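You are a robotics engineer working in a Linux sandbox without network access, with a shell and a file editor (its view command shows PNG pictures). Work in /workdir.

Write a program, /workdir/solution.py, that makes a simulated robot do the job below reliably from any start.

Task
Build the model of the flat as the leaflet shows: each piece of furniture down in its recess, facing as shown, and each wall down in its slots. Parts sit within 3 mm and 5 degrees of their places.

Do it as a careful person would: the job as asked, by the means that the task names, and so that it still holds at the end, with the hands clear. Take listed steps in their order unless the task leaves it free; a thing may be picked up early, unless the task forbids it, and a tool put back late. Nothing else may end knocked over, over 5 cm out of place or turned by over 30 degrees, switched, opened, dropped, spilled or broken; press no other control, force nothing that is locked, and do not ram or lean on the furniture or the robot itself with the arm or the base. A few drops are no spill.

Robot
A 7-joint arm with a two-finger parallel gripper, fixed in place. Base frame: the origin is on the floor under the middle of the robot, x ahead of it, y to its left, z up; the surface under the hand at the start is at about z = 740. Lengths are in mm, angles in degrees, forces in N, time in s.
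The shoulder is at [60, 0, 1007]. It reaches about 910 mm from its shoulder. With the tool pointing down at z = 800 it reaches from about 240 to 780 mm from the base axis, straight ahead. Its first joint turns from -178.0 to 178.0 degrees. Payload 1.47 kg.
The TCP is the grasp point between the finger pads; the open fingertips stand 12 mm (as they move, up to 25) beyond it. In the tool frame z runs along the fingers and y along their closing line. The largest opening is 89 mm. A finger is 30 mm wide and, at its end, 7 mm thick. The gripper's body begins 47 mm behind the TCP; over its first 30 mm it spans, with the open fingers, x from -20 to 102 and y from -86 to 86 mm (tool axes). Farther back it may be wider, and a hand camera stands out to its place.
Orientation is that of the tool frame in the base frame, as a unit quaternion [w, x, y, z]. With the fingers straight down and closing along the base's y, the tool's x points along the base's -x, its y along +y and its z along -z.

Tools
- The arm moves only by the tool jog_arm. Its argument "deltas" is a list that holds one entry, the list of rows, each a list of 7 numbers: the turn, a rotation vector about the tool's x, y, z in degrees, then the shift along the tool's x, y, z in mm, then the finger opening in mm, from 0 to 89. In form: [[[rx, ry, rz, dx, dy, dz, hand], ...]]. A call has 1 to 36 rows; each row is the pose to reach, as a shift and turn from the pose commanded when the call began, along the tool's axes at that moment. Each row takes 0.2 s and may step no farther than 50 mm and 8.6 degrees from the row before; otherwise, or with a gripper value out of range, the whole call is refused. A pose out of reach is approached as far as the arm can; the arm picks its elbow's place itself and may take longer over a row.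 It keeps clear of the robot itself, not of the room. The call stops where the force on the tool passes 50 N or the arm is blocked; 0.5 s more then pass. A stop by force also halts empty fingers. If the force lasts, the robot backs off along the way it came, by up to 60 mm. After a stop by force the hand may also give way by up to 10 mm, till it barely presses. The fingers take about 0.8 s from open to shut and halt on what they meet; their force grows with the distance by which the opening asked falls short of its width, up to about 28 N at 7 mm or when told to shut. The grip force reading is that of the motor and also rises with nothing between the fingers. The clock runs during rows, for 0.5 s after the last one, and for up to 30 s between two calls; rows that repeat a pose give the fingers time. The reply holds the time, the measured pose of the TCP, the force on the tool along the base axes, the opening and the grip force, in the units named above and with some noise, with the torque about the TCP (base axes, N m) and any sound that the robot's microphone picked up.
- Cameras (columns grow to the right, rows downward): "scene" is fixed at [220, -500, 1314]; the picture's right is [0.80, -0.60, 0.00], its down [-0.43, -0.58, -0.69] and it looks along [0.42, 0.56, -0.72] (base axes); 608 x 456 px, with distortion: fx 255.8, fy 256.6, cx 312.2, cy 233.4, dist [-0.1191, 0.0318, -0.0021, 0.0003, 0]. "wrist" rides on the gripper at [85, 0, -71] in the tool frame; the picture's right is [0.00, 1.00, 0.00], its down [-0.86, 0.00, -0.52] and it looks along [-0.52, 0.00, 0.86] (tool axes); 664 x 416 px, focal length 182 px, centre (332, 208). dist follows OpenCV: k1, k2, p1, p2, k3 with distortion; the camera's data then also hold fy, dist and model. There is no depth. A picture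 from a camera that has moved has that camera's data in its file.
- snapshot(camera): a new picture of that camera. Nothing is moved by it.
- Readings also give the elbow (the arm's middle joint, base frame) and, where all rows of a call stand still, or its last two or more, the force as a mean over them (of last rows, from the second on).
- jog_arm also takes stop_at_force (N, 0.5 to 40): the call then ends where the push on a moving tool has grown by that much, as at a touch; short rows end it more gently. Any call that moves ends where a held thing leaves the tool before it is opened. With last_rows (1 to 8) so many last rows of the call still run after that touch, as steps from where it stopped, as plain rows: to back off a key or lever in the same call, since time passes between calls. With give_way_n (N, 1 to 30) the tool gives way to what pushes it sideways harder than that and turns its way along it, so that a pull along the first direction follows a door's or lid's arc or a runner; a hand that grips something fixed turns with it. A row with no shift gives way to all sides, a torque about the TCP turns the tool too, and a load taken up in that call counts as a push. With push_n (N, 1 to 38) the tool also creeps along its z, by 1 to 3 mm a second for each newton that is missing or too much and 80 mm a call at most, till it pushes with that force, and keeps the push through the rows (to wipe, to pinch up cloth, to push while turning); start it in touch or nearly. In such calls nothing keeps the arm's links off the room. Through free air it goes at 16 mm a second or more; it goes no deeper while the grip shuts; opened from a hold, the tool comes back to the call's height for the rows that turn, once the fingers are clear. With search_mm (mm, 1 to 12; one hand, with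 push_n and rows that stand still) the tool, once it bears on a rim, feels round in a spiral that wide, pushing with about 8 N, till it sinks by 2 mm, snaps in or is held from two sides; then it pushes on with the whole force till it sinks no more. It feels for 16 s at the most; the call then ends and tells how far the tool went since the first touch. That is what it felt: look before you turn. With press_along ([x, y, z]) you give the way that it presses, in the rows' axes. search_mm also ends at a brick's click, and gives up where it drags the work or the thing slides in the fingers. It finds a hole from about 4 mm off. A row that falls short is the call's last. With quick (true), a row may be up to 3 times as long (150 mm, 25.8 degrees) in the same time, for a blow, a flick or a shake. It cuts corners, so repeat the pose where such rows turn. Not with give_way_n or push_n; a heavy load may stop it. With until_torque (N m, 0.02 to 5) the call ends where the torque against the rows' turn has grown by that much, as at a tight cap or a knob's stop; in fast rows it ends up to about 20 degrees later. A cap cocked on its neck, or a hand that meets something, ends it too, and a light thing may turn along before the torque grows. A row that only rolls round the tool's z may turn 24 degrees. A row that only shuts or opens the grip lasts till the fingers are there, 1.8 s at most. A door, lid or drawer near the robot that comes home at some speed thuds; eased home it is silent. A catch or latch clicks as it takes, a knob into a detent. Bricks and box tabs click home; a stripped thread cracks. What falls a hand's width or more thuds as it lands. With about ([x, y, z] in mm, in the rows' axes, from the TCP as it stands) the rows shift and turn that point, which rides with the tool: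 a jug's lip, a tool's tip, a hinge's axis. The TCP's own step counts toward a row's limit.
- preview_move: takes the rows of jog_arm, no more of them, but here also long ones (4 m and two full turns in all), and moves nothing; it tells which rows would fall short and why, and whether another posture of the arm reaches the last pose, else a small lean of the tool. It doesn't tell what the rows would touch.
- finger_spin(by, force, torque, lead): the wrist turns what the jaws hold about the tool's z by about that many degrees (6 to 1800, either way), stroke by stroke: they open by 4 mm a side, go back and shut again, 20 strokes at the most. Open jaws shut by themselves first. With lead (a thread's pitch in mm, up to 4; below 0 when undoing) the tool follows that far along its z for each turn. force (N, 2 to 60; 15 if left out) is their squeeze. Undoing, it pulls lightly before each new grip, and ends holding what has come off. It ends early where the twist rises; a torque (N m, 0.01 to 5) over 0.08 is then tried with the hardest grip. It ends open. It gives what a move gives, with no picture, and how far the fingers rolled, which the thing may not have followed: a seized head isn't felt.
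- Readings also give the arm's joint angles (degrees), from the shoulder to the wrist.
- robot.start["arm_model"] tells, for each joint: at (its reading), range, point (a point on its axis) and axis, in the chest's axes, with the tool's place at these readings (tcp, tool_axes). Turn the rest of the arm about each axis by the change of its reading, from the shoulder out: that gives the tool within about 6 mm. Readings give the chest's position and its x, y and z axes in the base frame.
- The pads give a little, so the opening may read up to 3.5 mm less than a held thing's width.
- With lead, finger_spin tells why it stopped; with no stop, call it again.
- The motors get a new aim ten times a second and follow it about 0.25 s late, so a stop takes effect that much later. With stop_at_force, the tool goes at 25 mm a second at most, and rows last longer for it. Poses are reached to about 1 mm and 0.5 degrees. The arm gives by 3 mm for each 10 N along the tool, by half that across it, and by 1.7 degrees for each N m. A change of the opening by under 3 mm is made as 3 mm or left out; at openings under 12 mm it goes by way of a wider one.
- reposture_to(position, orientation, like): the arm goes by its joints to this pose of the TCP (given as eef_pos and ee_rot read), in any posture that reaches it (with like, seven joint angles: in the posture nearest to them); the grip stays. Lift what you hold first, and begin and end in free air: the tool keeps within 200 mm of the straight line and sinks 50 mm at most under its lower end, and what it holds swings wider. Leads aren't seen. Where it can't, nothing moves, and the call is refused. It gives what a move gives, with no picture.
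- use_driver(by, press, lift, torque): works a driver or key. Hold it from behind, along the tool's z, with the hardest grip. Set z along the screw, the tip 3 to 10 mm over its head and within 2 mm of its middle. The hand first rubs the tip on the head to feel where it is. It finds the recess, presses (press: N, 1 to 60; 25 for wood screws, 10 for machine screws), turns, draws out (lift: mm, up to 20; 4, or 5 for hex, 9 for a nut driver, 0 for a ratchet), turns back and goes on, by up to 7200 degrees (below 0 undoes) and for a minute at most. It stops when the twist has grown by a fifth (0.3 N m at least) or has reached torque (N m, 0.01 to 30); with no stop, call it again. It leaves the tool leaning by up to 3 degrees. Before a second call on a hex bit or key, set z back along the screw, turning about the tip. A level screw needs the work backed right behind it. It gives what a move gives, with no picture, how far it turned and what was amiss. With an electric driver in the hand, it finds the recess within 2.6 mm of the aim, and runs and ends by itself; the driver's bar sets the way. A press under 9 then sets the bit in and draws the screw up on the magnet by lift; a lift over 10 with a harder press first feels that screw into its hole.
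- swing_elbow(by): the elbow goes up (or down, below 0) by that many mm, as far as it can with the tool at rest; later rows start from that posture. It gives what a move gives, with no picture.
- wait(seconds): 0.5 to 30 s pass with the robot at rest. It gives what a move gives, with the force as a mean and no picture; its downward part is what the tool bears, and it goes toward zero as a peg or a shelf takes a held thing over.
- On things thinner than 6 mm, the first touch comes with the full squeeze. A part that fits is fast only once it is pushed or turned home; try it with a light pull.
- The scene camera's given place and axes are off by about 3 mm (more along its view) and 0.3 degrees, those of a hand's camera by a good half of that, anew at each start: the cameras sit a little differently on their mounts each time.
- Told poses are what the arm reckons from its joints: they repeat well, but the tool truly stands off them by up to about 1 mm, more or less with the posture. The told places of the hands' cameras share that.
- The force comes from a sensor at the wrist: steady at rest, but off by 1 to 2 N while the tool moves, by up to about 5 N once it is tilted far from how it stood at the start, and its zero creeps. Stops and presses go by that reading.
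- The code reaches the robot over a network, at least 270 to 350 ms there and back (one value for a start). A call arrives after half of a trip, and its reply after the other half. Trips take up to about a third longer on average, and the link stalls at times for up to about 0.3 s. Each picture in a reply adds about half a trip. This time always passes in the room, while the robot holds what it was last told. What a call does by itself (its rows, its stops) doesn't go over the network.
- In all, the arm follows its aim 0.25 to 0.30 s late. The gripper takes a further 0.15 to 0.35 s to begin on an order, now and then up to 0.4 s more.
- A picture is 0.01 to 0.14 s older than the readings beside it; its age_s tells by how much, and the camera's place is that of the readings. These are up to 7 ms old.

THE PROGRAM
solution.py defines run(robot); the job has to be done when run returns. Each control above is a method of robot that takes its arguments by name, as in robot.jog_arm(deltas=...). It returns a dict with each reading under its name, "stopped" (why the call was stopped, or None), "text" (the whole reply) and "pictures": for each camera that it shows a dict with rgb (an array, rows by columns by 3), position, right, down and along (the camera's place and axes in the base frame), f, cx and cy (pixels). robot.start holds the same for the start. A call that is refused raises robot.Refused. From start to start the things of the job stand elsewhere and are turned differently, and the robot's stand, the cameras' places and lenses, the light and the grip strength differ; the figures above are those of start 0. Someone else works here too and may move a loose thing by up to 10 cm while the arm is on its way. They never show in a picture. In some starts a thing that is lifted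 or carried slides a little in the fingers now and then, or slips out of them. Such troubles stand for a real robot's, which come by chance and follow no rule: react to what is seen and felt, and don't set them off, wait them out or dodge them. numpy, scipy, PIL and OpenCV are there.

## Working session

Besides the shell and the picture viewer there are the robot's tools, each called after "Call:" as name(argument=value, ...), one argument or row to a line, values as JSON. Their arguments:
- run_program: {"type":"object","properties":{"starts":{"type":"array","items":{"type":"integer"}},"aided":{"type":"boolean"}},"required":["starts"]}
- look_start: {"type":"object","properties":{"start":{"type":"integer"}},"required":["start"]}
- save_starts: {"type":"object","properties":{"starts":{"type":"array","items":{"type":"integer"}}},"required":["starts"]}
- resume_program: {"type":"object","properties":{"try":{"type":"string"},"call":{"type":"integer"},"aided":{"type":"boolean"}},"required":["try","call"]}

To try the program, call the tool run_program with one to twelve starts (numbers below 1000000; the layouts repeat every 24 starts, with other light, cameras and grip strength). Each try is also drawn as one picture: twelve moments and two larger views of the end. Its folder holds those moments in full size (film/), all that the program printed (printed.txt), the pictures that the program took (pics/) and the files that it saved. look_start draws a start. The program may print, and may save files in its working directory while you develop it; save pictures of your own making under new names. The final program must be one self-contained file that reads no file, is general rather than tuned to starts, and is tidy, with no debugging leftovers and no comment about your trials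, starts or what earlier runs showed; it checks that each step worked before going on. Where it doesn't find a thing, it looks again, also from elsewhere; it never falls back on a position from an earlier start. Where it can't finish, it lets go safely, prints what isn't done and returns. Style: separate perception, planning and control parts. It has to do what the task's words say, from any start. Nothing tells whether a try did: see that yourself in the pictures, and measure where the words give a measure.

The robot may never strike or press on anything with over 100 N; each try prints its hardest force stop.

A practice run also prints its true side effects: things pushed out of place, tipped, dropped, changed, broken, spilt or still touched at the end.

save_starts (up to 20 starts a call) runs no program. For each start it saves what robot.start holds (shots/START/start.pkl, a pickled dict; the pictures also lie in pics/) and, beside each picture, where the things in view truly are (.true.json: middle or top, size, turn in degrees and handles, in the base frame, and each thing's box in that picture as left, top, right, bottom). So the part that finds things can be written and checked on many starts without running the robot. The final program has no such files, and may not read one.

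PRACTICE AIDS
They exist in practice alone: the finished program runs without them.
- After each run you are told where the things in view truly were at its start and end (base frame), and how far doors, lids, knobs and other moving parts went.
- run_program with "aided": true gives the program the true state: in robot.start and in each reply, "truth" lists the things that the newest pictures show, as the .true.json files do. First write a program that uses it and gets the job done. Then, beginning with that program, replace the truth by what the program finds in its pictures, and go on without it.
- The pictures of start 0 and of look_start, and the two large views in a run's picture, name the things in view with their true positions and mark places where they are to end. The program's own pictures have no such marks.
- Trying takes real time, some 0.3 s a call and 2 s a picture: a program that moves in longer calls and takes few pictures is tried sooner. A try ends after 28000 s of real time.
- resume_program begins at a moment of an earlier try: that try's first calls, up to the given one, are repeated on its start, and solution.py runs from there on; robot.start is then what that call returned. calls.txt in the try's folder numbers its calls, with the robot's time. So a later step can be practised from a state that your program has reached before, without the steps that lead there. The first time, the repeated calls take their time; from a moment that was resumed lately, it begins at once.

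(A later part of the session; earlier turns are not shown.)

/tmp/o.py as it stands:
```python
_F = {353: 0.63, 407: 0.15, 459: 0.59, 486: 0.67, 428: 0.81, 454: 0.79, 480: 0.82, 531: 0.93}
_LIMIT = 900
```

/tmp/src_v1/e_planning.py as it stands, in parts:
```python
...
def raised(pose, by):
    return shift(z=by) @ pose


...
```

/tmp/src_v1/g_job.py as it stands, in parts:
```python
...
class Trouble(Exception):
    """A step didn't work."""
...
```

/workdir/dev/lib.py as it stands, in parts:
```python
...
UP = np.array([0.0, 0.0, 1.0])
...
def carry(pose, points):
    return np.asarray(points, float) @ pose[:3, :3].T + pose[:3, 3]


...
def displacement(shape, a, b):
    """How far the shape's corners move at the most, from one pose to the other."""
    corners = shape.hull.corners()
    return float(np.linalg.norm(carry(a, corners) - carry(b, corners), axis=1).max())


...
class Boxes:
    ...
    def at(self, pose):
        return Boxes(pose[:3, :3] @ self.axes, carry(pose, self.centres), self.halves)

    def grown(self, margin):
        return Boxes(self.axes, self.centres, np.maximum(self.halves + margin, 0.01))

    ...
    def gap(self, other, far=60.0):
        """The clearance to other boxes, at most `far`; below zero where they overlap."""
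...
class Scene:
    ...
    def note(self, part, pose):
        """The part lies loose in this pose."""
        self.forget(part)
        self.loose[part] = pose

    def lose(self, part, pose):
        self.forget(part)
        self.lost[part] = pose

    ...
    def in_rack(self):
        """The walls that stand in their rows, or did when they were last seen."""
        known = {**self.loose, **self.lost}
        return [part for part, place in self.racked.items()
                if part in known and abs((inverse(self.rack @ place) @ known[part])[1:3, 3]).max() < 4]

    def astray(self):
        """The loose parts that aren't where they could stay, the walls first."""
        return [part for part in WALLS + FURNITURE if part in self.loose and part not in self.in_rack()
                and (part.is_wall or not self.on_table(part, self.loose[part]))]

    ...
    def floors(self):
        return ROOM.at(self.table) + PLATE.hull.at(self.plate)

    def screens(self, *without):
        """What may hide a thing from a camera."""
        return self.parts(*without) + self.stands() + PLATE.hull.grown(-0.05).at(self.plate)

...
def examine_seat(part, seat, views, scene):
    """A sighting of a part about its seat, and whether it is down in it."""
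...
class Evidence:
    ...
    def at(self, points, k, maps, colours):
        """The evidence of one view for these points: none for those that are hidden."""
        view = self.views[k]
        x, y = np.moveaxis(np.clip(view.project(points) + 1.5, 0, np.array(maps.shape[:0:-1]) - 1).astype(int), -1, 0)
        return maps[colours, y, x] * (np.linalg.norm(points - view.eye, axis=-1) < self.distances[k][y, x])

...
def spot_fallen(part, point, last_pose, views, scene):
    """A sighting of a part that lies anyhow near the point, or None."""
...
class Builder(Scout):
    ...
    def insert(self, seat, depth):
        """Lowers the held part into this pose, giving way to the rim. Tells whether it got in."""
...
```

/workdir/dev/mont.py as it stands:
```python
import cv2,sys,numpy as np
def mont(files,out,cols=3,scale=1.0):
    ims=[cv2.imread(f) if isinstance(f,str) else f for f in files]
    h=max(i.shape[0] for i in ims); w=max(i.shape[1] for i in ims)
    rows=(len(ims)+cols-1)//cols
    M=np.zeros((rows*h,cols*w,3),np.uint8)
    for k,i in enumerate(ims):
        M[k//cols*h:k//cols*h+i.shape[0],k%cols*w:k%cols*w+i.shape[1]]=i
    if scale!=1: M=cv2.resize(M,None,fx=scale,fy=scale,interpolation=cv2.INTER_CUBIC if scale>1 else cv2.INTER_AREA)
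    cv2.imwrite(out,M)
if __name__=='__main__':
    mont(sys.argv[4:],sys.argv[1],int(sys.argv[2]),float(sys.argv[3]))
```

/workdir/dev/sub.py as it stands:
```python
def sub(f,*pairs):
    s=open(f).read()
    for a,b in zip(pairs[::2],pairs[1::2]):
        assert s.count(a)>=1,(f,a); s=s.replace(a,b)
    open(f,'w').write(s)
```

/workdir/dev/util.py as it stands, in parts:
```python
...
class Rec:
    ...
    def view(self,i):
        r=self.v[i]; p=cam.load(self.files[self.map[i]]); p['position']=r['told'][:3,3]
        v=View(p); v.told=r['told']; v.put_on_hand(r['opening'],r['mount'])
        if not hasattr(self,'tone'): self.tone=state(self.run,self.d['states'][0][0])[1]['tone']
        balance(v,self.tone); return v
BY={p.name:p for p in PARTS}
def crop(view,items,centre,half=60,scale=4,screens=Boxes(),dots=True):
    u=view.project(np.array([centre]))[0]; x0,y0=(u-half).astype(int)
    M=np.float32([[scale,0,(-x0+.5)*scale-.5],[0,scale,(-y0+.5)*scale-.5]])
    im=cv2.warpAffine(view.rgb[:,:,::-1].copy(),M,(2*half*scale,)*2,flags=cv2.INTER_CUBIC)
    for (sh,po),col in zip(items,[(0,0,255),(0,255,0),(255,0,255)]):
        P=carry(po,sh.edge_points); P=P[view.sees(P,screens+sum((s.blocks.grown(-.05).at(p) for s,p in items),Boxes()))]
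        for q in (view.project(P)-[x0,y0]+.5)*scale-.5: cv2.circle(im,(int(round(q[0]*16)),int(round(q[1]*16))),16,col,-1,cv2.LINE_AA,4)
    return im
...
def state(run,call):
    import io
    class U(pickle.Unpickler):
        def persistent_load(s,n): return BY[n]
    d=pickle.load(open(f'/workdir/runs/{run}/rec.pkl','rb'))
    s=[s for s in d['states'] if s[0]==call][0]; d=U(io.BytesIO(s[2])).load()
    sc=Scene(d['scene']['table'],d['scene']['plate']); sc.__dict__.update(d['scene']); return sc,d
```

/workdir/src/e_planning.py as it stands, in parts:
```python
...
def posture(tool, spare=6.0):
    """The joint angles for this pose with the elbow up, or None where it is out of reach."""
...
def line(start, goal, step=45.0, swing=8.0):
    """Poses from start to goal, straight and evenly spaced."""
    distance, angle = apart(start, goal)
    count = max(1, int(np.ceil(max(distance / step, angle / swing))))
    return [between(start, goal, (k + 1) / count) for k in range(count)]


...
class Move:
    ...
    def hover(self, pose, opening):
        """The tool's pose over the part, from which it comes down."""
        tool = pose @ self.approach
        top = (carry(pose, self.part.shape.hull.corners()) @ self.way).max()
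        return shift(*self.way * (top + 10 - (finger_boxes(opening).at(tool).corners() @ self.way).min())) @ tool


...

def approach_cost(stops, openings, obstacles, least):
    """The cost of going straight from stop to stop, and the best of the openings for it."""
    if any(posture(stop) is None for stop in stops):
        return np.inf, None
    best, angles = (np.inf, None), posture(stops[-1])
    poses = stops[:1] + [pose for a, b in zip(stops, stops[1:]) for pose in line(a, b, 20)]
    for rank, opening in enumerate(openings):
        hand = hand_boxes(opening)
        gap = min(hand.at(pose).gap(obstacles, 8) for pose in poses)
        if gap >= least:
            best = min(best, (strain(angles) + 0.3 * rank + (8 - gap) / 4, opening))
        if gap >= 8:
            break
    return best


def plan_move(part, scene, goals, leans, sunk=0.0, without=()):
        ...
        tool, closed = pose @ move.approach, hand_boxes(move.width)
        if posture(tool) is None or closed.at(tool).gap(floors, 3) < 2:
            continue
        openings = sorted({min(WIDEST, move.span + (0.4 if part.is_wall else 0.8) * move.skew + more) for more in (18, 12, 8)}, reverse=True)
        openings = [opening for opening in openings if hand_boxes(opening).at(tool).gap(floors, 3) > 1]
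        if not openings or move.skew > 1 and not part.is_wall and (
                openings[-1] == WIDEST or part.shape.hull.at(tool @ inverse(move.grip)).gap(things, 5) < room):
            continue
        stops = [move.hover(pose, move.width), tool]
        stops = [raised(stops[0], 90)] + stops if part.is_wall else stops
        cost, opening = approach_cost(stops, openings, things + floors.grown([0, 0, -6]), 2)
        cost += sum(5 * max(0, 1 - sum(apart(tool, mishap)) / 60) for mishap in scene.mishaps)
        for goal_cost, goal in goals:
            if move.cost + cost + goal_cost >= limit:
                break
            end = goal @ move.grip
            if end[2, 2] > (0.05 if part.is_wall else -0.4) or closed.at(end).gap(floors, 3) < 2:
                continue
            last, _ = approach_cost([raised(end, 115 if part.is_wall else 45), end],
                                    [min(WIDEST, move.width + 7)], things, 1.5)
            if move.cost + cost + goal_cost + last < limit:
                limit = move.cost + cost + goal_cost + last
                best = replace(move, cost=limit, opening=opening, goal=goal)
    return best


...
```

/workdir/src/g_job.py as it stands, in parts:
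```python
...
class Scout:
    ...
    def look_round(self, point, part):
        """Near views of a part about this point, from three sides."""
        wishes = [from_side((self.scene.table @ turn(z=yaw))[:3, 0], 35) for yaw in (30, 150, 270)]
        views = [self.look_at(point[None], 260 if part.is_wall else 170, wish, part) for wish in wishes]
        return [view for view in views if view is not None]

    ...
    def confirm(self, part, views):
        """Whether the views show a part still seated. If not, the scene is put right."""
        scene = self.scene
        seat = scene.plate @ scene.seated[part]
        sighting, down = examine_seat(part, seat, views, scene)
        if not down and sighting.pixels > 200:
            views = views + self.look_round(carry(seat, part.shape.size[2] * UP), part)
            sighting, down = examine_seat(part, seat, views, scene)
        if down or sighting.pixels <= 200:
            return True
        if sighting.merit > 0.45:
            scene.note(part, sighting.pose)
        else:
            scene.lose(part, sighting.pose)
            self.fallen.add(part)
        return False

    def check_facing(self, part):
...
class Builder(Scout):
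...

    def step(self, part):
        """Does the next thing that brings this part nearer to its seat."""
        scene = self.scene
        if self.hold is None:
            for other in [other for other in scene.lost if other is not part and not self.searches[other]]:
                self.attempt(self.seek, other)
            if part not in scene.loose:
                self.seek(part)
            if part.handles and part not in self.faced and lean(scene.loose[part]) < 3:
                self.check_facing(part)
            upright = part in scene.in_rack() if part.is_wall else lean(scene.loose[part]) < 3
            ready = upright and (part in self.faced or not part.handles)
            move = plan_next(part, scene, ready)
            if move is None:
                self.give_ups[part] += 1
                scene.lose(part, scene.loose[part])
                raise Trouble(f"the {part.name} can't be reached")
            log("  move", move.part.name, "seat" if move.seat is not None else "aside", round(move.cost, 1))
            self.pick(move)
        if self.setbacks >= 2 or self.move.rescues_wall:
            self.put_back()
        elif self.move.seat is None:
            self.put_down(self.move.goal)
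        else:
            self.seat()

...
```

```bash
cd /workdir && cat src/d_spotting.py
```

```text
# ======================================================================================
# Perception: the parts, loose, held and seated
# ======================================================================================

def examine_both_ways(shape, pose, views, screens):
    return max((examine(shape, spun(shape, pose, yaw), views, screens) for yaw in (0, 180)),
               key=lambda sighting: sighting.score)


def spot(parts, views, scene, area):
    """Adds to the scene those of the parts that stand upright in an area of the table, the surest first."""
    while views:
        screens = scene.screens()
        ground = Ground(views, scene.table, area, screens)
        found = [(examine_both_ways(part.shape, pose, views, screens), part)
                 for part in parts if part not in scene.poses()
                 for pose in search(part.shape, ground, TABLE_TOP, screens, 4)]
        log("   spot", [(p.name[-6:], round(s.edges, 2), round(s.colours, 2), round(s.pixels)) for s, p in sorted(found, key=lambda q: -q[0].score)[:6]])
        found = sorted([pair for pair in found if pair[0].score > 0.55 and pair[0].pixels > 120],
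                       key=lambda pair: -pair[0].score)
        known = len(scene.loose)
        for sighting, part in found:
            if (part not in scene.loose and sighting.score > found[0][0].score - 0.12
                    and part.shape.hull.at(sighting.pose).gap(scene.parts(), 1) > -2):
                scene.note(part, sighting.pose)
        if len(scene.loose) == known:
            return


def has_gone(part, scene, view):
    """Whether the view shows the part's place, and shows it without the part."""
    pose, screens = scene.loose[part], scene.screens(part)
    match, pixels = colour_match(part.shape, pose, [view], screens)
    return pixels > 250 and match < 0.35 and examine(part.shape, pose, [view], screens, windows=(3, 1.5)).edges < 0.6


def examine_rack(pose, rows, views, scene):
    """How well the rack's own block is seen in this pose, with walls in these of its rows."""
    screens = scene.parts(*scene.in_rack()) + PLATE.hull.at(scene.plate) + boards(rows).grown([6, 6, 0]).at(pose)
    return examine(RACK, pose, views, screens, STANDING)


def boards(rows):
    return Boxes.spanning(*[(-length / 2, length / 2, y - 3, y + 3, 0, 100) for length, y in rows])


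def find_rack(views, scene, area, rows):
    """The pose of the rack, from the tops of the walls in those of its rows that are full."""
    tops = Shape([("slate", -length / 2, length / 2, y - 3, y + 3, 99, 100) for length, y in rows], step=3.0)
    screens = scene.parts(*scene.in_rack()) + PLATE.hull.at(scene.plate)
    ground = Ground(views, scene.table, area, screens)
    poses = [examine(tops, pose, views, screens, STANDING, (6, 4, 3)).pose
             for pose in search(tops, ground, TABLE_TOP + RACK_LIFT, screens, 3)]
    sightings = [examine(tops, slide_to_ends(rows, pose, views, screens), views, screens, STANDING) for pose in poses]
    log("  rack", [(round(s.score, 2), round(examine_rack(s.pose, rows, views, scene).score, 2)) for s in sightings])
    return max(sightings, key=lambda seen: seen.score + examine_rack(seen.pose, rows, views, scene).score, default=None)


def slide_to_ends(rows, pose, views, screens, reach=40):
    """Shifts walls, each (length, y), lengthwise till their dark tops end as in the pictures."""
    offsets, evidence = np.arange(-reach, reach + 1), 0
    for length, y in rows:
        xs = np.arange(-length / 2 - reach, length / 2 + reach) + 0.5
        points = carry(pose, np.c_[xs, 0 * xs + y, 0 * xs + 100.1])
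        dark, weight = 0 * xs, 1e-3
        for view in views:
            tones = read_pixels(view.tones, view.project(points))
            sharp = view.sees(points, screens) * (200 / np.linalg.norm(points - view.eye, axis=1)) ** 4
            dark += sharp * (likeness(tones, "slate") - 0.55)
            weight += sharp
        evidence += np.convolve(dark / weight, np.ones(int(length)), "valid")
    return pose @ shift(x=offsets[np.argmax(evidence - 0.02 * np.abs(offsets))])


def slide_along(shape, pose, views, screens, reach=30):
    """Shifts a single wall lengthwise to where the views bear it out best."""
    return max((pose @ shift(x=offset) for offset in sorted(range(-reach, reach + 1), key=abs)),
               key=lambda trial: tally(shape, trial, views, screens))


def examine_row(shape, place, views, screens):
    """A sighting of a wall in its row of the rack, where it may lean and may have shifted."""
    sightings = []
    for angle in (0, 3, -3, 6, -6):
        pose = place @ shift(z=RACK_DEPTH / 2) @ turn(x=angle) @ shift(z=-RACK_DEPTH / 2)
        pose = examine(shape, pose, views, screens, (0.01, 0.01, 1, 0.01, 1, 0.01)).pose
        sightings.append(examine(shape, slide_along(shape, pose, views, screens), views, screens, STANDING))
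    return max(sightings, key=lambda sighting: sighting.score)


def openings_match(part, pose, views, screens):
    """How well a wall's doors and windows are where the pictures show them."""
    x, z = np.meshgrid(spread(part.shape.low[0] + 3, part.shape.high[0] - 3, 3), spread(30, 86, 4))
    points = np.c_[x.ravel(), 0 * x.ravel(), z.ravel()]
    colours, total, weight = part.shape.colour_at(points), 0.0, 1e-6
    for view in views:
        eye = carry(inverse(pose), view.eye)
        face = carry(pose, points + [0, 3 * np.sign(eye[1]), 0])
        seen = view.sees(face, screens)
        if seen.any():
            tones = read_pixels(view.tones, view.project(face[seen]))
            white, pane = likeness(tones, "white", True), likeness(tones, "pane", True)
            area = abs(eye[1]) / np.linalg.norm(eye - points[seen], axis=1) ** 3 * 1e5
            total += area @ np.select([colours[seen] == "pane", colours[seen] == ""],
                                      [pane - white, 1 - pane - 2 * white], 0)
            weight += area.sum()
    return total / weight


def sort_walls(walls, rack, rows, views):
    """Which of the walls stands in which row of the rack, and which way round."""
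    matches, poses = np.full((len(rows), len(walls)), -9.0), {}
    for (i, (length, y)), (j, part) in itertools.product(enumerate(rows), enumerate(walls)):
        if part.shape.size[0] == length:
            others = boards(rows[:i] + rows[i + 1:]).at(rack)
            ways = [rack @ shift(y=y) @ turn(z=yaw) for yaw in (0, 180)]
            matches[i, j], poses[i, j] = max(((openings_match(part, pose, views, others), pose) for pose in ways),
                                             key=lambda option: option[0])
    return {walls[j]: inverse(rack) @ poses[i, j] for i, j in zip(*linear_sum_assignment(-matches))}


def handles_show(part, pose, view, screens):
    """How clearly handles stand out on the long face that is turned to the camera, and at
    what height. None where that face isn't seen well."""
    across, height = np.array(part.handles)[:, 0], part.handles[0][1]
    (end, front, top), eye = part.shape.high, carry(inverse(pose), view.eye)
    lowest = min(z for z in (height, top - height) if z > 20) - 4
    xs, zs = spread(2 - end, end - 2, 0.7), np.arange(lowest - 20, height + 4.1, 0.5)
    x, z = np.meshgrid(xs, zs)
    points = carry(pose, np.stack([x, np.full_like(x, np.sign(eye[1]) * (front + 0.7)), z], -1))
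    if (abs(eye[1]) - front < 0.3 * np.linalg.norm(eye - height * UP)
            or not view.sees(points[::4, ::4].reshape(-1, 3), screens).all()):
        return None
    face, offsets = read_pixels(np.float32(view.rgb), view.project(points)), np.abs(xs[:, None] - across).min(1)
    contrast = ndimage.uniform_filter1d(face[:, offsets < 4].mean(1) - face[:, offsets > 6].mean(1), 5, axis=0)
    plain = zs < lowest - 4
    size = np.linalg.norm(contrast - np.median(contrast[plain], axis=0), axis=1)
    best = np.argmax(size * (zs > lowest))
    return size[best] / (1 + size[plain].mean()), zs[best]


def locate_plate(views, scene, held):
    """The plate's exact pose in these views, or None where it isn't about where it was."""
    screens = (scene.parts() + held).grown(1.5) + scene.stands()
    best = Fit(scene.plate)
    for x, y in [(0, 0), (3, 0), (-3, 0), (0, 3), (0, -3), (5, 5), (-5, 5), (5, -5), (-5, -5)]:
        fit = fit_pose(PLATE, scene.plate @ shift(x, y), views, [0.4, 0.4, 1, 3, 3, 1], screens, (4, 3, 2, 1.5))
        if fit.share > best.share + 0.05:
            best = fit
        if best.share > 0.85 or fit.count < 60:
            break
    log("  plate", untwist(inverse(scene.plate) @ best.pose), best.count, best.share)
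    if best.count < 60 and (best.count < 40 or best.share < 0.8):
        return scene.plate
    return best.pose if best.share > 0.6 else None


def gripped_pose(part, pose, views, screens):
    """The pose of a part that has just been gripped. The views from the way down tell its
    height, and the last one how the pads have shifted it."""
    if part.is_wall:
        return examine(part.shape, pose, views[-1:], screens, (0.01, 0.01, 2, 0.01, 2, 0.01), (3, 2, 1.5)).pose
    pose = examine(part.shape, pose, views, screens, (0.01, 0.01, 1, 2, 2, 1), (3, 2, 1.5)).pose
    return examine(part.shape, pose, views[-1:], screens, (0.01, 0.01, 2, 2, 2, 0.01), (3, 2, 1.5)).pose


def turned_pose(part, guesses, view, screens):
    """The pose in the hand of a part that was gripped askew, and may have turned in the fingers."""
    sightings = [examine(part.shape, view.tool @ guess, [view], screens, PROPPED) for guess in guesses]
    log("  turned", [(round(s.edges, 2), untwist(inverse(view.tool @ g) @ s.pose)) for s, g in zip(sightings, guesses)])
    return inverse(view.tool) @ max(sightings, key=lambda sighting: sighting.score).pose


# The ways in which a part may slide between the pads, the plainest first: how far it may turn
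# and shift in the tool's frame, and from which steps (x, z, turn) to start looking.
SLIDES = [
    ((0.05, 0.05, 0.1, 0.05, 0.2, 6), [(0, z, 0) for z in (0, 3, 6, 10, 15)]),
    ((0.05, 0.05, 0.1, 4, 0.2, 0.05), [(0, 0, 0)]),
    ((0.05, 4, 0.1, 4, 0.2, 6), list(itertools.product((0, -4, 4), (0, 6), (0, -7, 7, -15, 15)))),
]


class Hold:
    """A part in the hand: its pose in the tool's frame, kept up to date from the wrist camera."""

    def __init__(self, part, pose, opening, view, screens):
        self.part, self.pose, self.opening = part, pose, opening
        self.outline = as_seen(part.shape, view.tool @ pose, view, screens)
        log("  hold ref", len(self.outline.edge_points))

    def update(self, view, screens):
        """Follows a slide between the pads. Tells whether the part's pose in them is still known."""
        if len(self.outline.edge_points) < 15:
            return True
        pose = self._unmoved(view, screens) if self.part.is_wall else self._followed(view, screens)
        if pose is not None:
            fit = fit_pose(self.outline, pose, [view], (0.03, 0.01, 0.3, 0.01, 0.5, 0.01), screens, (2, 1.5), view.tool)
            self.pose = inverse(view.tool) @ fit.pose
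        return pose is not None

    def _unmoved(self, view, screens):
        """A wall is seen edge on: a slide shows, but not which way it went."""
        pose = view.tool @ self.pose
        fit = fit_pose(self.outline, pose, [view], (0.3, 0.01, 0.3, 0.05, 0.5, 8), screens, (3, 2, 1.5), view.tool)
        drop = (fit.pose - pose)[:3, 3] @ view.tool[:3, 2]
        log("  wall hold", drop, fit.share)
        return pose if drop < 2.5 and fit.share > 0.7 else None

    def _followed(self, view, screens):
        outline, count = self.outline, len(self.outline.edge_points)
        best = (tally(outline, view.tool @ self.pose, [view], screens), view.tool @ self.pose)
        for slack, steps in SLIDES:
            starts = [view.tool @ shift(x, 0, z) @ turn(y=angle) @ self.pose for x, z, angle in steps]
            poses = [fit_pose(outline, start, [view], slack, screens, frame=view.tool).pose for start in starts]
            other = max(((tally(outline, pose, [view], screens), pose) for pose in poses), key=lambda pair: pair[0])
            if other[0] > best[0] + 7 + 0.05 * count:
                log("  SLID", untwist(inverse(view.tool) @ other[1] @ inverse(self.pose))[[1, 3, 5]], best[0], other[0])
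                best = other
        log("  hold", best[0], "of", count)
        return best[1] if best[0] > 0.1 * count else None


def examine_seat(part, seat, views, scene):
    """A sighting of a part about its seat, and whether it is down in it."""
    shape, screens = part.shape, scene.screens(part)
    down = examine(shape, seat, views, screens, (1 if part.is_wall else 0.01, 0.01, 2, 2, 2, 0.01))
    tilts = [(0, 0), (0, 2), (0, -2)] if part.is_wall else [(0, 0), (10, 0), (-10, 0), (0, 4), (0, -4)]
    up = max((examine(shape, raised(seat, part.depth / (2 if any(tilt) else 1)) @ turn(*tilt), views, screens, PROPPED)
              for tilt in tilts), key=lambda sighting: sighting.edges)
    rise = carry(inverse(seat) @ up.pose, shape.hull.corners()[::2])[:, 2].max()
    offset = np.linalg.norm(carry(down.pose - seat, shape.hull.centres[0]))
    log("  seated", round(offset, 1), down.edges, down.colours, round(down.pixels), "up", round(rise, 1), up.edges)
    if up.edges > down.edges + 0.1 and rise > 0.75 * RECESS_DEPTH:
        return up, False
    return down, offset < 3.5 and (down.edges > 0.55 or down.score > 0.43)
```

```bash
cd /workdir && python3 - <<'E'
import sys; sys.path.insert(0,'dev')
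from sub import sub
sub('src/e_planning.py',"""        stops = [move.hover(pose, move.width), tool]
        stops = [raised(stops[0], 90)] + stops if part.is_wall else stops
        cost, opening = approach_cost(stops, openings, things + floors.grown([0, 0, -6]), 2)
""","""        cost, opening = approach_cost(move.hover(pose, move.width), tool, openings, things + floors.grown([0, 0, -6]), 2)
        cost += 10 * (part.is_wall and posture(raised(tool, 115)) is None)
""",
"""def approach_cost(stops, openings, obstacles, least):
    \"\"\"The cost of going straight from stop to stop, and the best of the openings for it.\"\"\"
    if any(posture(stop) is None for stop in stops):
        return np.inf, None
    best, angles = (np.inf, None), posture(stops[-1])
    poses = stops[:1] + [pose for a, b in zip(stops, stops[1:]) for pose in line(a, b, 20)]
""","""def approach_cost(start, tool, openings, obstacles, least):
    \"\"\"The cost of coming straight from the start to this pose, and the best of the openings for it.\"\"\"
    angles = posture(tool)
    if angles is None or posture(start) is None:
        return np.inf, None
    best, poses = (np.inf, None), [start] + line(start, tool, 20)
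""",
"""approach_cost([raised(end, 115 if part.is_wall else 45), end],
""","""approach_cost(raised(end, 115 if part.is_wall else 45), end,
""")
E
./build.sh dev/x_rec.py /tmp/res.py /tmp/o.py dev/x_dropw.py
grep -n "view\|^desk\|^tv unit" -A0 runs/041_start53/log.txt | tr '\n' ' ' | cut -c1-600; echo; grep -n "view\|^desk\|^tv unit" -A0 runs/042_start53/log.txt | tr '\n' ' ' | cut -c1-600; grep -A1 "^desk" runs/041_start53/log.txt; grep -A1 "^tv unit" runs/042_start53/log.txt; cat dev/views.py; cat dev/t44.py
```

```text
4:  view 0 -- 6:  view 1 -- 9:  view 2 -- 11:  view 3 -- 17:  view 4 18:  view 5 -- 23:  view 6 24:  view 7 25:  view 8 -- 36:  view 9 -- 40:  view 10 41:  view 11 42:  view 12 -- 47:tv unit -- 53:desk -- 71:  view 13 72:  view 14 -- 76:  view 15 -- 78:  view 16 -- 81:  view 17 -- 83:  view 18 -- 85:  view 19 -- 88:  view 20 -- 93:  view 21 

4:  view 0 -- 6:  view 1 -- 9:  view 2 -- 11:  view 3 -- 17:  view 4 18:  view 5 -- 23:  view 6 24:  view 7 25:  view 8 -- 34:  view 9 -- 38:  view 10 39:  view 11 40:  view 12 -- 45:tv unit -- 51:desk -- 71:  view 13 72:  view 14 -- 76:  view 15 -- 78:  view 16 -- 81:  view 17 -- 83:  view 18 -- 85:  view 19 -- 88:  view 20 -- 92:  view 21 
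desk
  seated 0.8 0.37 0.67 828 up 7.8 0.43
tv unit
  seated 2.8 0.45 0.64 1322 up 5.2 0.44
import sys; sys.path.insert(0,'/workdir/dev')
from util import *
ims=[];R={}
for a in sys.argv[1:]:
    run,idx=a.split(':')
    r=R.setdefault(run,Rec(run))
    for i in idx.split(','):
        im=r.view(int(i)).rgb[:,:,::-1].copy(); cv2.putText(im,i,(4,16),0,.6,(0,0,255),2); ims.append(im)
c=2 if len(ims)<=4 else 3
while len(ims)%c: ims.append(ims[0]*0)
cv2.imwrite('/tmp/a.png',np.vstack([np.hstack(ims[k:k+c]) for k in range(0,len(ims),c)]))
from t43 import *
for n in [int(a) for a in sys.argv[1:] if a[0]!='-']:
    sc,p,V,d=load(n); P=pickle.load(open(f'/tmp/wall{n}.pkl','rb')); sc.note(p,P); t0=time.time()
    m=plan_rack(p,sc)
    if m:
        t,e=P@m.approach,m.goal@m.grip
        print(n,p.name[:6],round(time.time()-t0),'s cost',round(m.cost,1),'skew',round(m.skew),'open',round(m.opening),'grip',np.round(m.grip[[0,2],3]),np.round(m.grip[[0,2],2],2),'tilt',round(180-lean(t)),np.round(posture(t)[4:6]),'end',round(180-lean(e)),np.round(posture(e)[4:6]),'turns',turns_left(p.shape,m.goal),np.round((inverse(sc.rack)@m.goal)[:2,3]))
    else: print(n,p.name[:6],round(time.time()-t0),'s None')
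```

```bash
cd /workdir && cat > dev/t46.py <<'E'
from util import *
ims=[]
for run,name in [('041_start53','desk'),('042_start53','tv unit')]:
    R=Rec(run); sc,d=state(run,R.d['states'][-1][0]); p=BY[name]; seat=sc.plate@sc.seated[p]
    ims.append(np.hstack([crop(R.view(i),[(p.shape,seat)],carry(seat,[0,0,20]),50,4,sc.screens(p)) for i in (10,11,12)]))
cv2.imwrite('/tmp/a.png',np.vstack(ims))
E
python3 dev/t46.py
for f in runs/02[0-7]*/log.txt runs/03[89]*/log.txt runs/04*/log.txt; do grep -h "  seated" $f | awk -v f=$f '{print f, $0}'; done > /tmp/seated.txt; wc -l /tmp/seated.txt; awk '$4<0.62' /tmp/seated.txt | sed 's/runs.//; s/.log.txt//' | cut -c1-90
```

```text
692 /tmp/seated.txt
020_start1   seated [-0.41  0.   -0.1  -0.42  0.08  0.91] 1.0 0.81 0.97 3772
020_start1   seated [-0.24 -0.37  0.21 -0.33 -0.42  0.59] 0.9 0.92 0.96 3762
020_start1   seated [-0.21 -0.03  0.13 -0.23  0.23  0.95] 1.0 0.98 0.89 1203
020_start1   seated [ 0.3   0.01 -0.    0.43  0.03 -0.61] -0.5 0.97 0.81 856
020_start1   seated [-0.34 -0.2   0.01  0.04 -0.06  0.63] 0.8 0.98 0.85 1167
020_start1   seated [ 0.49  0.32  0.28 -0.75  0.42  0.28] 0.6 0.83 0.7 2948
020_start1   seated [ 0.19  0.43 -0.61 -0.16 -0.56 -0.46] -0.2 0.79 0.82 4495
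020_start1   seated [ 0.09 -0.04 -0.13 -0.16  0.04  0.25] 0.3 0.89 0.99 2661
020_start1   seated [-1.23 -0.11 -0.01  0.72 -1.57 -0.15] 0.1 0.95 0.88 3501
020_start1   seated [-0.25  0.17  0.46 -0.38 -1.36  2.01] 2.2 0.86 0.87 1620
020_start1   seated [-0.5  -0.09  0.08  0.36 -0.51  1.06] 1.3 0.81 0.85 3251
020_start1   seated [-0.17 -0.25 -0.16 -0.08 -1.    1.08] 1.8 0.87 0.8 4905
020_start1   seated [ 0.07  0.06 -0.04 -0.4   0.28  1.1 ] 1.2 0.85 0.75 3574
020_start1   seated [-0.52  0.25  0.07 -0.65 -0.64  0.58] 0.9 0.93 0.86 3110
020_start1   seated [-0.99 -0.05 -0.25  0.26 -0.34 -0.7 ] -0.5 0.83 0.79 1292
020_start1   seated [ 0.08 -0.17  0.    0.15  0.3  -0.38] -0.3 1.0 0.79 576
020_start1   seated [-0.41 -0.25 -0.31 -0.24 -0.28  0.26] 0.6 0.4 0.59 2678
020_start1   seated [ 0.13 -0.16  0.13  0.43  0.28 -0.08] 0.0 0.79 0.75 838
020_start1   seated [-0.21  0.19  0.31 -0.09  0.46 -0.34] -0.2 0.74 0.24 1716
020_start1   seated [ 0.23  0.64 -0.5  -0.13  0.06  0.67] 1.1 0.63 0.27 3376
020_start1   seated [ 0.13  0.23  0.   -0.49  0.11  0.18] 0.4 0.78 0.91 3137
020_start1   seated [-0.28  0.26  0.1  -0.04  0.1   0.53] 1.1 0.73 0.85 3791
020_start1   seated [-0.09 -0.14 -0.08  0.14 -0.26  5.87] 6.0 0.73 0.86 1189
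020_start1   seated [-0.28 -0.08 -0.11  0.39 -0.27  0.08] 0.3 0.8 0.88 3578
020_start1   seated [-0.06 -0.23  0.01 -0.22 -1.74 -0.59] 0.0 0.68 0.73 4997
020_start2   seated [-0.2  -0.39 -0.13 -0.07 -0.05  0.62] 1.1 0.93 0.96 4032
020_start2   seated [ 0.37 -0.1   0.09  0.19  0.03  0.58] 0.8 0.82 0.73 6070
020_start2   seated [ 0.19 -0.34 -0.3   0.67  0.42  0.48] 0.7 0.88 0.86 1240
020_start2   seated [ 0.34  0.13  0.    0.34 -0.43 -0.8 ] -0.7 1.0 0.58 971
020_start2   seated [-1.15  0.18  0.16 -0.75 -0.4   2.36] 2.8 0.76 0.75 4202
020_start2   seated [-0.46  0.13  0.03 -0.29 -0.63 -0.32] -0.2 0.97 0.84 1222
020_start2   seated [ 0.15 -0.29  0.05 -0.25 -0.11  0.92] 1.0 0.92 0.81 1457
020_start2   seated [0.6  0.06 0.16 0.11 0.16 0.03] 0.5 0.83 0.83 4366
020_start2   seated [ 0.17  0.19  0.27 -0.47  0.4  -0.07] 0.0 0.88 0.95 2342
020_start2   seated [-0.84  0.22 -0.09 -0.6  -0.76  0.34] 0.7 0.96 0.92 6941
020_start2   seated [ 0.01 -0.15  0.07  0.44 -0.16  1.06] 1.4 0.82 0.88 3338
020_start2   seated [ 0.58 -0.03 -0.01  0.42  0.88 -0.83] -0.7 0.8 0.96 2893
020_start2   seated [-0.13 -0.11  0.03  0.11 -0.    0.3 ] 0.6 0.92 0.81 3965
020_start2   seated [ 0.03  0.29 -0.01 -0.56  0.08  0.25] 1.0 0.86 0.8 4030
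020_start2   seated [ 0.12 -0.21 -0.32 -0.86  0.68  0.12] 0.4 0.89 0.7 3606
020_start2   seated [ 0.1   0.17 -0.17  0.83 -0.52  0.44] 0.6 0.94 0.88 3171
020_start2   seated [-0.86 -0.16 -0.04  0.47  0.62 -0.46] -0.2 0.83 0.82 1298
020_start2   seated [ 0.11 -0.13  0.   -0.43  0.07 -0.52] -0.5 1.0 0.81 595
020_start2   seated [-1.4   0.46 -0.04 -0.75 -1.67 -0.57] 0.2 0.75 0.78 3596
020_start2   seated [-0.08 -0.15 -0.   -0.91  0.68 -0.38] -0.3 0.79 0.73 1050
020_start2   seated [-0.04 -0.16  0.11  0.39  0.2   0.05] 0.1 0.82 0.38 1070
020_start2   seated [-0.74  0.19 -0.22 -0.38 -0.9  -0.82] -0.5 0.8 0.27 1711
020_start2   seated [ 0.02  0.75  0.16 -0.16  0.9  -0.85] -0.5 0.64 0.26 3528
020_start2   seated [-0.22 -0.43  0.18  0.7  -0.03  0.18] 0.4 0.61 0.91 2397
020_start2   seated [-0.    0.03  0.07 -0.47 -0.02 -0.47] -0.4 0.85 0.9 4037
020_start2   seated [-0.23 -0.14  0.02  0.54  0.76  0.27] 0.6 0.81 0.93 3844
020_start2   seated [ 0.04 -0.04  0.02 -1.55 -0.85 -0.56] -0.4 0.72 0.8 5208
020_start2   seated [-0.72  0.13  0.05  0.04  0.32 -1.1 ] -0.7 0.94 0.83 6461
020_start3   seated [-0.03 -0.08  0.08 -0.18  0.21  1.06] 1.2 0.93 0.95 3803
020_start3   seated [ 0.07 -0.47  0.05 -0.23 -0.37  0.73] 1.1 0.91 0.95 3757
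020_start3   seated [ 0.51  0.27 -0.21  0.36  0.18  0.61] 0.9 0.98 0.88 1142
020_start3   seated [ 0.01  0.41  0.   -0.18  0.12 -0.75] -0.6 1.0 0.83 865
020_start3   seated [-0.13  0.36  0.01 -0.33  0.3  -0.2 ] -0.1 0.94 0.87 1149
020_start3   seated [-0.09  0.14  0.29  0.23 -0.11  0.2 ] 0.3 0.86 0.89 1225
020_start3   seated [ 0.07 -0.18 -0.03 -0.47  0.07 -0.16] -0.0 0.82 0.68 3651
020_start3   seated [ 0.47 -0.06 -0.08 -0.35  0.15  0.52] 0.9 0.91 0.85 4152
020_start3   seated [ 0.04 -0.61  0.01  0.57 -0.43 -0.27] 0.0 0.92 0.89 2195
020_start3   seated [-0.13  0.04 -0.06 -0.52 -0.81 -0.15] -0.1 0.87 0.99 2656
020_start3   seated [-1.53  0.16  0.09  0.42 -1.84 -0.58] -0.2 0.94 0.89 3427
020_start3   seated [ 0.14 -0.16  0.18 -0.85 -0.86  1.62] 1.8 0.89 0.91 1586
020_start3   seated [ 0.05  0.02  0.14  0.21 -0.28  0.63] 0.7 0.86 0.91 3184
020_start3   seated [ 0.03 -0.12 -0.03 -0.87 -0.33  1.01] 1.1 0.84 0.8 3312
020_start3   seated [-0.19  0.13 -0.02  0.13  0.22  0.96] 1.1 0.75 0.73 2800
020_start3   seated [-0.58 -0.01 -0.16 -0.23 -0.52  0.22] 0.3 0.82 0.73 1314
020_start3   seated [ 0.09 -0.47  0.   -0.8  -0.29 -0.01] 0.1 0.98 0.86 576
020_start3   seated [-1.13 -0.2  -0.13  0.24 -1.01 -0.21] 0.3 0.58 0.7 2415
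020_start3   seated [ 0.08 -0.39 -0.03 -0.54  0.15 -0.09] 0.1 0.76 0.65 864
020_start3   seated [-0.26  0.05  0.43  0.56  0.63 -0.09] -0.0 0.79 0.28 722
020_start3   seated [ 0.14 -0.24  0.09 -0.98  0.59 -1.02] -0.8 0.75 0.27 1739
020_start3   seated [-0.37 -0.46 -0.95 -0.85 -0.57 -0.63] -0.2 0.65 0.29 3289
020_start3   seated [-0.25  0.14  0.26  0.59  0.02 -0.01] 0.1 0.57 0.72 2160
020_start3   seated [ 0.1   0.08  0.    0.02 -0.84 -0.18] -0.1 0.88 0.95 3188
020_start3   seated [-0.08 -0.05  0.02 -0.15  0.77  0.61] 0.7 0.81 0.87 4381
020_start3   seated [-1.68  0.29  0.07  0.53 -2.67 -0.98] -0.3 0.86 0.73 3089
020_start3   seated [-0.12  0.03  0.1  -0.51  0.14  0.52] 0.6 0.78 0.86 2716
020_start3   seated [ 0.05  0.03 -0.04 -0.61 -1.35 -1.13] -1.0 0.75 0.72 4800
020_start4   seated [-0.49 -0.21  0.04  0.1   0.09  0.34] 0.7 0.93 0.98 4093
020_start4   seated [ 0.16  0.2  -0.2  -0.37 -0.12  0.32] 0.5 0.92 0.97 4098
020_start4   seated [ 0.01 -0.09  0.1  -0.32  0.11  0.31] 0.4 0.98 0.88 1223
020_start4   seated [ 0.08  0.06  0.    0.02  0.3  -0.3 ] -0.3 1.0 0.81 944
020_start4   seated [-0.89 -0.68 -0.01  0.66 -0.34  0.04] 0.4 0.78 0.78 1630
020_start4   seated [-0.06  0.11  0.21  0.27  0.07  0.5 ] 0.5 0.88 0.89 1543
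020_start4   seated [-1.75 -0.24 -0.02  0.39 -1.12  0.14] 0.7 0.83 0.66 3223
020_start4   seated [ 0.27  0.87 -0.32 -0.75 -0.11 -0.68] -0.2 0.88 0.95 2459
020_start4   seated [-0.01 -0.04 -0.02 -0.17 -0.06 -0.34] -0.3 0.89 0.98 2926
020_start4   seated [-0.96  0.03  0.1   0.16 -1.25 -0.6 ] -0.5 0.96 0.9 2938
020_start4   seated [ 0.54  0.05  0.13 -0.54  0.43 -0.47] -0.3 0.84 0.93 3375
020_start4   seated [ 0.58 -0.27  0.07 -0.22  1.14 -0.53] 0.1 0.82 0.97 2907
020_start4   seated [-0.2  -0.02 -0.09 -0.57 -0.92  0.41] 0.5 0.94 0.85 3979
020_start4   seated [-0.74  0.14  0.02 -0.09 -0.84 -0.3 ] 0.1 0.88 0.84 3040
020_start4   seated [ 0.01  0.03 -0.08 -0.16  0.11  0.74] 0.8 0.88 0.63 3732
020_start4   seated [-0.36  0.3  -0.35 -0.65 -0.82  0.22] 0.5 0.95 0.85 3242
020_start4   seated [-1.23  0.01 -0.39 -0.23 -0.42 -0.98] -0.8 0.85 0.74 1268
020_start4   seated [ 0.17 -0.23  0.    0.15  0.23 -0.15] -0.1 1.0 0.81 602
020_start4   seated [-0.07 -0.12 -0.44 -0.59 -0.28  0.08] 0.2 0.54 0.63 2796
020_start4   seated [-0.08 -0.5  -0.19  0.71  0.53 -0.29] -0.1 0.79 0.71 887
020_start4   seated [-0.08  0.2  -0.04 -0.01  0.27  0.14] 0.2 0.79 0.29 741
020_start4   seated [-0.24  0.61 -0.19  0.04  0.06  1.37] 1.8 0.67 0.29 3543
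020_start4   seated [ 0.02 -0.74 -0.12  0.22 -0.28  0.28] 0.6 0.72 0.87 2401
020_start4   seated [-0.05 -0.25  0.05 -0.26  0.22 -0.19] -0.0 0.84 0.86 3258
020_start4   seated [-0.32  0.31  0.28  0.3  -0.37  0.49] 1.1 0.83 0.88 3996
020_start4   seated [-1.14  0.01  0.08 -0.42 -1.29 -0.15] -0.1 0.85 0.79 4312
020_start4   seated [-0.62  0.18  0.04 -0.69 -0.92 -0.33] 0.1 0.83 0.9 3715
020_start4   seated [-0.06 -0.29 -0.02 -0.23 -1.   -0.42] 0.4 0.74 0.75 5138
021_start1   seated 0.1 0.5 0.92 1112 up 2.2 0.55
021_start17   seated 1.5 0.32 0.83 2782 up 9.8 0.56
024_start15   seated 0.5 0.45 0.91 1106 up 10.7 0.42
024_start15   seated 0.3 0.56 0.91 3602 up -0.3 0.55
024_start15   seated 1.2 0.37 0.9 1125 up 10.2 0.44
024_start15   seated 0.4 0.56 0.91 3608 up -1.0 0.56
025_start4   seated 0.4 0.01 0.03 1191 up 6.3 0.02
025_start4   seated 0.1 0.02 0.03 4664 up 3.8 0.04
025_start4   seated 1.0 0.49 0.43 3505 up 3.4 0.5
026_start6   seated 0.8 0.4 0.29 1683 up 1.3 0.4
026_start6   seated 0.6 0.43 0.38 8371 up 0.7 0.44
026_start6   seated 0.9 0.51 0.51 3369 up 2.0 0.52
026_start6   seated 0.5 0.3 0.5 2310 up 1.7 0.28
026_start6   seated 0.1 0.22 0.52 9025 up 2.7 0.23
026_start8   seated 0.7 0.53 0.27 1191 up 0.8 0.54
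026_start8   seated 0.6 0.57 0.38 4562 up 0.6 0.57
026_start8   seated 0.7 0.57 0.29 1190 up 1.5 0.57
026_start8   seated 1.6 0.49 0.94 1206 up 7.8 0.51
026_start8   seated 0.7 0.49 0.93 1215 up 8.5 0.52
027_start49   seated 0.7 0.61 0.82 3872 up 4.2 0.69
027_start49   seated 0.3 0.51 0.9 1103 up 6.9 0.48
027_start53   seated 0.7 0.57 0.8 3680 up 3.6 0.7
027_start55   seated 0.4 0.56 0.91 1103 up 0.2 0.6
041_start53   seated 0.0 0.0 0.0 0 up 6.3 0.0
041_start53   seated 0.5 0.35 0.68 5657 up 14.3 0.42
041_start53   seated 0.8 0.37 0.67 828 up 7.8 0.43
042_start53   seated 1.6 0.38 0.58 1107 up 2.3 0.52
042_start53   seated 2.8 0.45 0.64 1322 up 5.2 0.44
042_start53   seated 0.4 0.58 0.82 2160 up -0.1 0.58
```

View /tmp/a.png

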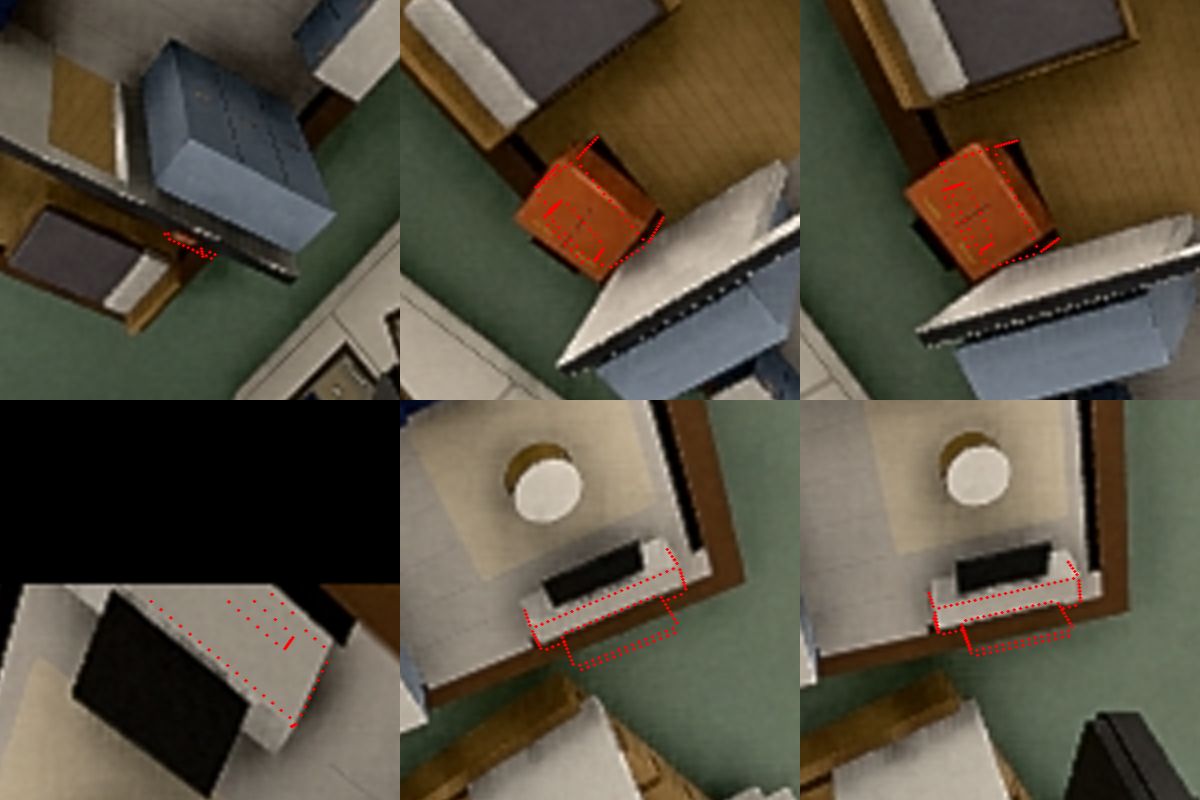

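```bash
cd /workdir && python3 - <<'E'
import sys; sys.path.insert(0,'dev')
from sub import sub
sub('src/g_job.py',"""        if not down and sighting.pixels > 200:
            views = views + self.look_round(carry(seat, part.shape.size[2] * UP), part)
            sighting, down = examine_seat(part, seat, views, scene)
        if down or sighting.pixels <= 200:
            return True
        if sighting.merit > 0.45:
            scene.note(part, sighting.pose)
        else:
            scene.lose(part, sighting.pose)
            self.fallen.add(part)
        return False
""","""        if sighting.pixels <= 200 or down and sighting.edges > 0.55:
            return True
        views = views[-3:] + self.look_round(carry(seat, part.shape.size[2] * UP), part)
        sighting, down = examine_seat(part, seat, views, scene)
        if sighting.edges < 0.6:
            fallen = spot_fallen(part, carry(seat, part.shape.hull.centres[0]), seat, views, scene)
            if fallen and fallen.edges > sighting.edges + 0.12 and displacement(part.shape, fallen.pose, seat) > 8:
                sighting, down = fallen, False
        if not down:
            (scene.note if sighting.merit > 0.45 else scene.lose)(part, sighting.pose)
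            self.fallen.add(part)
        return down
""",
"""            if move is None:
                self.give_ups[part] += 1
                scene.lose(part, scene.loose[part])
                raise Trouble(f"the {part.name} can't be reached")
""","""            if move is None:
                self.make_room(part)
                raise Trouble(f"the {part.name} can't be reached")
""",
"""    def step(self, part):
""","""    def make_room(self, part):
        \"\"\"Marks the nearest seated wall to go back to the rack, or else has the part looked for anew.\"\"\"
        scene, poses = self.scene, self.scene.poses()
        gaps = {wall: wall.shape.hull.at(poses[wall]).gap(part.shape.hull.at(poses[part]), 150)
                for wall in WALLS if wall in scene.seated}
        if gaps and part not in scene.in_rack() and not any(other.is_wall for other in scene.astray() if other is not part):
            wall = min(gaps, key=gaps.get)
            scene.note(wall, poses[wall])
        else:
            self.give_ups[part] += 1
            scene.lose(part, poses[part])

    def step(self, part):
""")
E
sed -n '/def check_facing/,/self.faced.add/p' src/g_job.py; cat src/b_zhand.py; sed -n '/^WALLS/,$p' src/b_parts.py; sed -n '/RACK/p' src/b_kit.py; cat dev/t43.py
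```

```text
    def check_facing(self, part):
        """Tells the front of a plain cabinet, and which end is up, by its handles."""
        scene, (end, front, top), height = self.scene, part.shape.high, part.handles[0][1]
        plain = []
        for side in (-1, 1):
            pose = scene.loose[part]
            face = carry(pose, [[x, side * (front + 1), z] for x in (-end, end) for z in (height - 28, height + 8)])
            view = self.look_at(face, 170, squarely_from(side * pose[:3, 1]), part)
            if view is None:
                continue
            self.sight(part, [view])
            shown = handles_show(part, scene.loose[part], view, scene.screens(part))
            log("  handles", side, shown)
            if shown is not None and shown[0] > 5:
                over = abs(shown[1] - (top - height)) < abs(shown[1] - height) and part in self.fallen
                pose = spun(part.shape, scene.loose[part], 180 * (side > 0))
                scene.note(part, pose @ shift(z=top) @ turn(y=180) if over else pose)
                self.faced.add(part)


# ======================================================================================
# The hand's shape
# ======================================================================================

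WIDEST = 89.0
CAMERA = shift(85, 0, -70) @ turn(y=-31.13) @ turn(z=90)


def tip_reach(opening):
    """How far the fingertips stand beyond the TCP."""
    return float(np.interp(opening, [0, 6, 16, 24, 34, 46, 55, 70, 89],
                           [24.1, 24.6, 25.1, 25.1, 24.5, 23.2, 21.8, 18.5, 12.2]))


def finger_boxes(opening):
    tip, inner = tip_reach(opening), opening / 2
    spans = []
    for side in (-1, 1):
        for half, near, far, low, high in [(15.5, 0, 7, 0, 40), (8.5, 7, 11.5, 9, 40),
                                           (13, 1, 19, 38, 66), (9, 17, 34, 43, 72),
                                           (9, 32, 50, 52, 92)]:
            spans.append((-half, half, side * (inner + near), side * (inner + far),
                          tip - high, tip - low))
    return Boxes.spanning(*spans)


PALM = Boxes.spanning((-26, 35, -52, 52, -100, -46.5))
HAND_BODY = PALM + Boxes.spanning((-40, 40, -52, 52, -190, -85), (-62, -30, -22, 22, -128, -83),
                                  (35, 80, -10, 10, -128, -78), (76, 112, -18, 18, -102, -58),
                                  (-55, 55, -55, 55, -300, -190))


def hand_boxes(opening):
    return finger_boxes(opening) + HAND_BODY


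def hand_outline(opening):
    """What of the hand stands in the wrist camera's way, with room for the mount's play."""
    return (finger_boxes(opening) + PALM).grown(np.array([2.5, 2.0, 2.5]))
WALLS = [part for part in PARTS if part.is_wall]
RACK_LIFT, RACK_DEPTH = 8.0, 24.0
RACK_ROWS = [(110, 100), (238, 60), (238, 20), (238, -20), (312, -60), (312, -100)]
RACK = Shape([("walnut", -108, 108, -120, 120, -RACK_LIFT, RACK_DEPTH)], step=6.0)
LEAFLET = Shape([("white", -210, 210, 2, 6, 5, 305)], step=12.0)
LEAFLET_LEAN = turn(x=-30)
LEAFLET_BULK = (Boxes.spanning((-212, 212, -2, 30, -4, 310)).at(LEAFLET_LEAN)
                + Boxes.spanning((-212, 212, 75, 170, 0, 130)))
from util import *
import lib
lib.log=lambda *w: print(*[str(x).replace('np.float64','') for x in w]) if '-v' in sys.argv else None
TRUE={28:(350,582,795),29:(303,616,777),30:(237,688,771),32:(329,471,806),33:(548,-152,760),34:(572,-22,838),35:(481,268,770),37:(600,68,825)}
def load(n):
    run=os.path.basename(glob.glob(f'/workdir/runs/{n:03d}_*')[0]); R=Rec(run); c,name,_=R.d['states'][-1]; sc,d=state(run,c)
    V=[R.view(i) for i,v in enumerate(R.v) if v['call']>c]
    return sc,BY[name],V,d
if __name__=='__main__':
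    ims=[]
    for n in [int(a) for a in sys.argv[1:] if a[0]!='-']:
        sc,p,V,d=load(n); t0=time.time()
        x,y,_=carry(inverse(sc.table),sc.lost[p][:3,3])
        pts=Evidence(p,V[:2],sc).places((x-220,x+220,y-220,y+220),2)
        b=None
        for pt in pts:
            b=spot_fallen(p,pt,sc.lost[p],V,sc)
            if b: break
        c=carry(b.pose,p.shape.hull.centres[0]) if b else pts[0] if pts else sc.lost[p][:3,3]
        print(n,p.name,len(V),'pts',np.round(pts).tolist(),'=>',round(time.time()-t0),'s',b and (round(b.edges,2),round(b.colours,2),b.pose[2,:3],c-TRUE.get(n,c)))
        if b: pickle.dump(b.pose,open(f'/tmp/wall{n}.pkl','wb'))
        v=V[1]; e=evidence_for(p,set(p.shape.face_colours),v,sc).max(0)[1:-1,1:-1]; v2=copy.copy(v); v2.rgb=np.uint8(np.dstack([np.clip(e,0,1),0*e,np.clip(-e,0,1)])*255)
        ims.append(np.vstack([crop(v,[(p.shape,b.pose)] if b else [],c,110,1,sc.screens()),crop(v2,[],c,110,1),crop(V[-1],[(p.shape,b.pose)] if b else [],c,110,1,sc.screens())]))
    cv2.imwrite('/tmp/a.png',np.hstack(ims))
```

```bash
cd /workdir && python3 dev/views.py 039_start49:4,5,6,7
```

```text
(no output)
```

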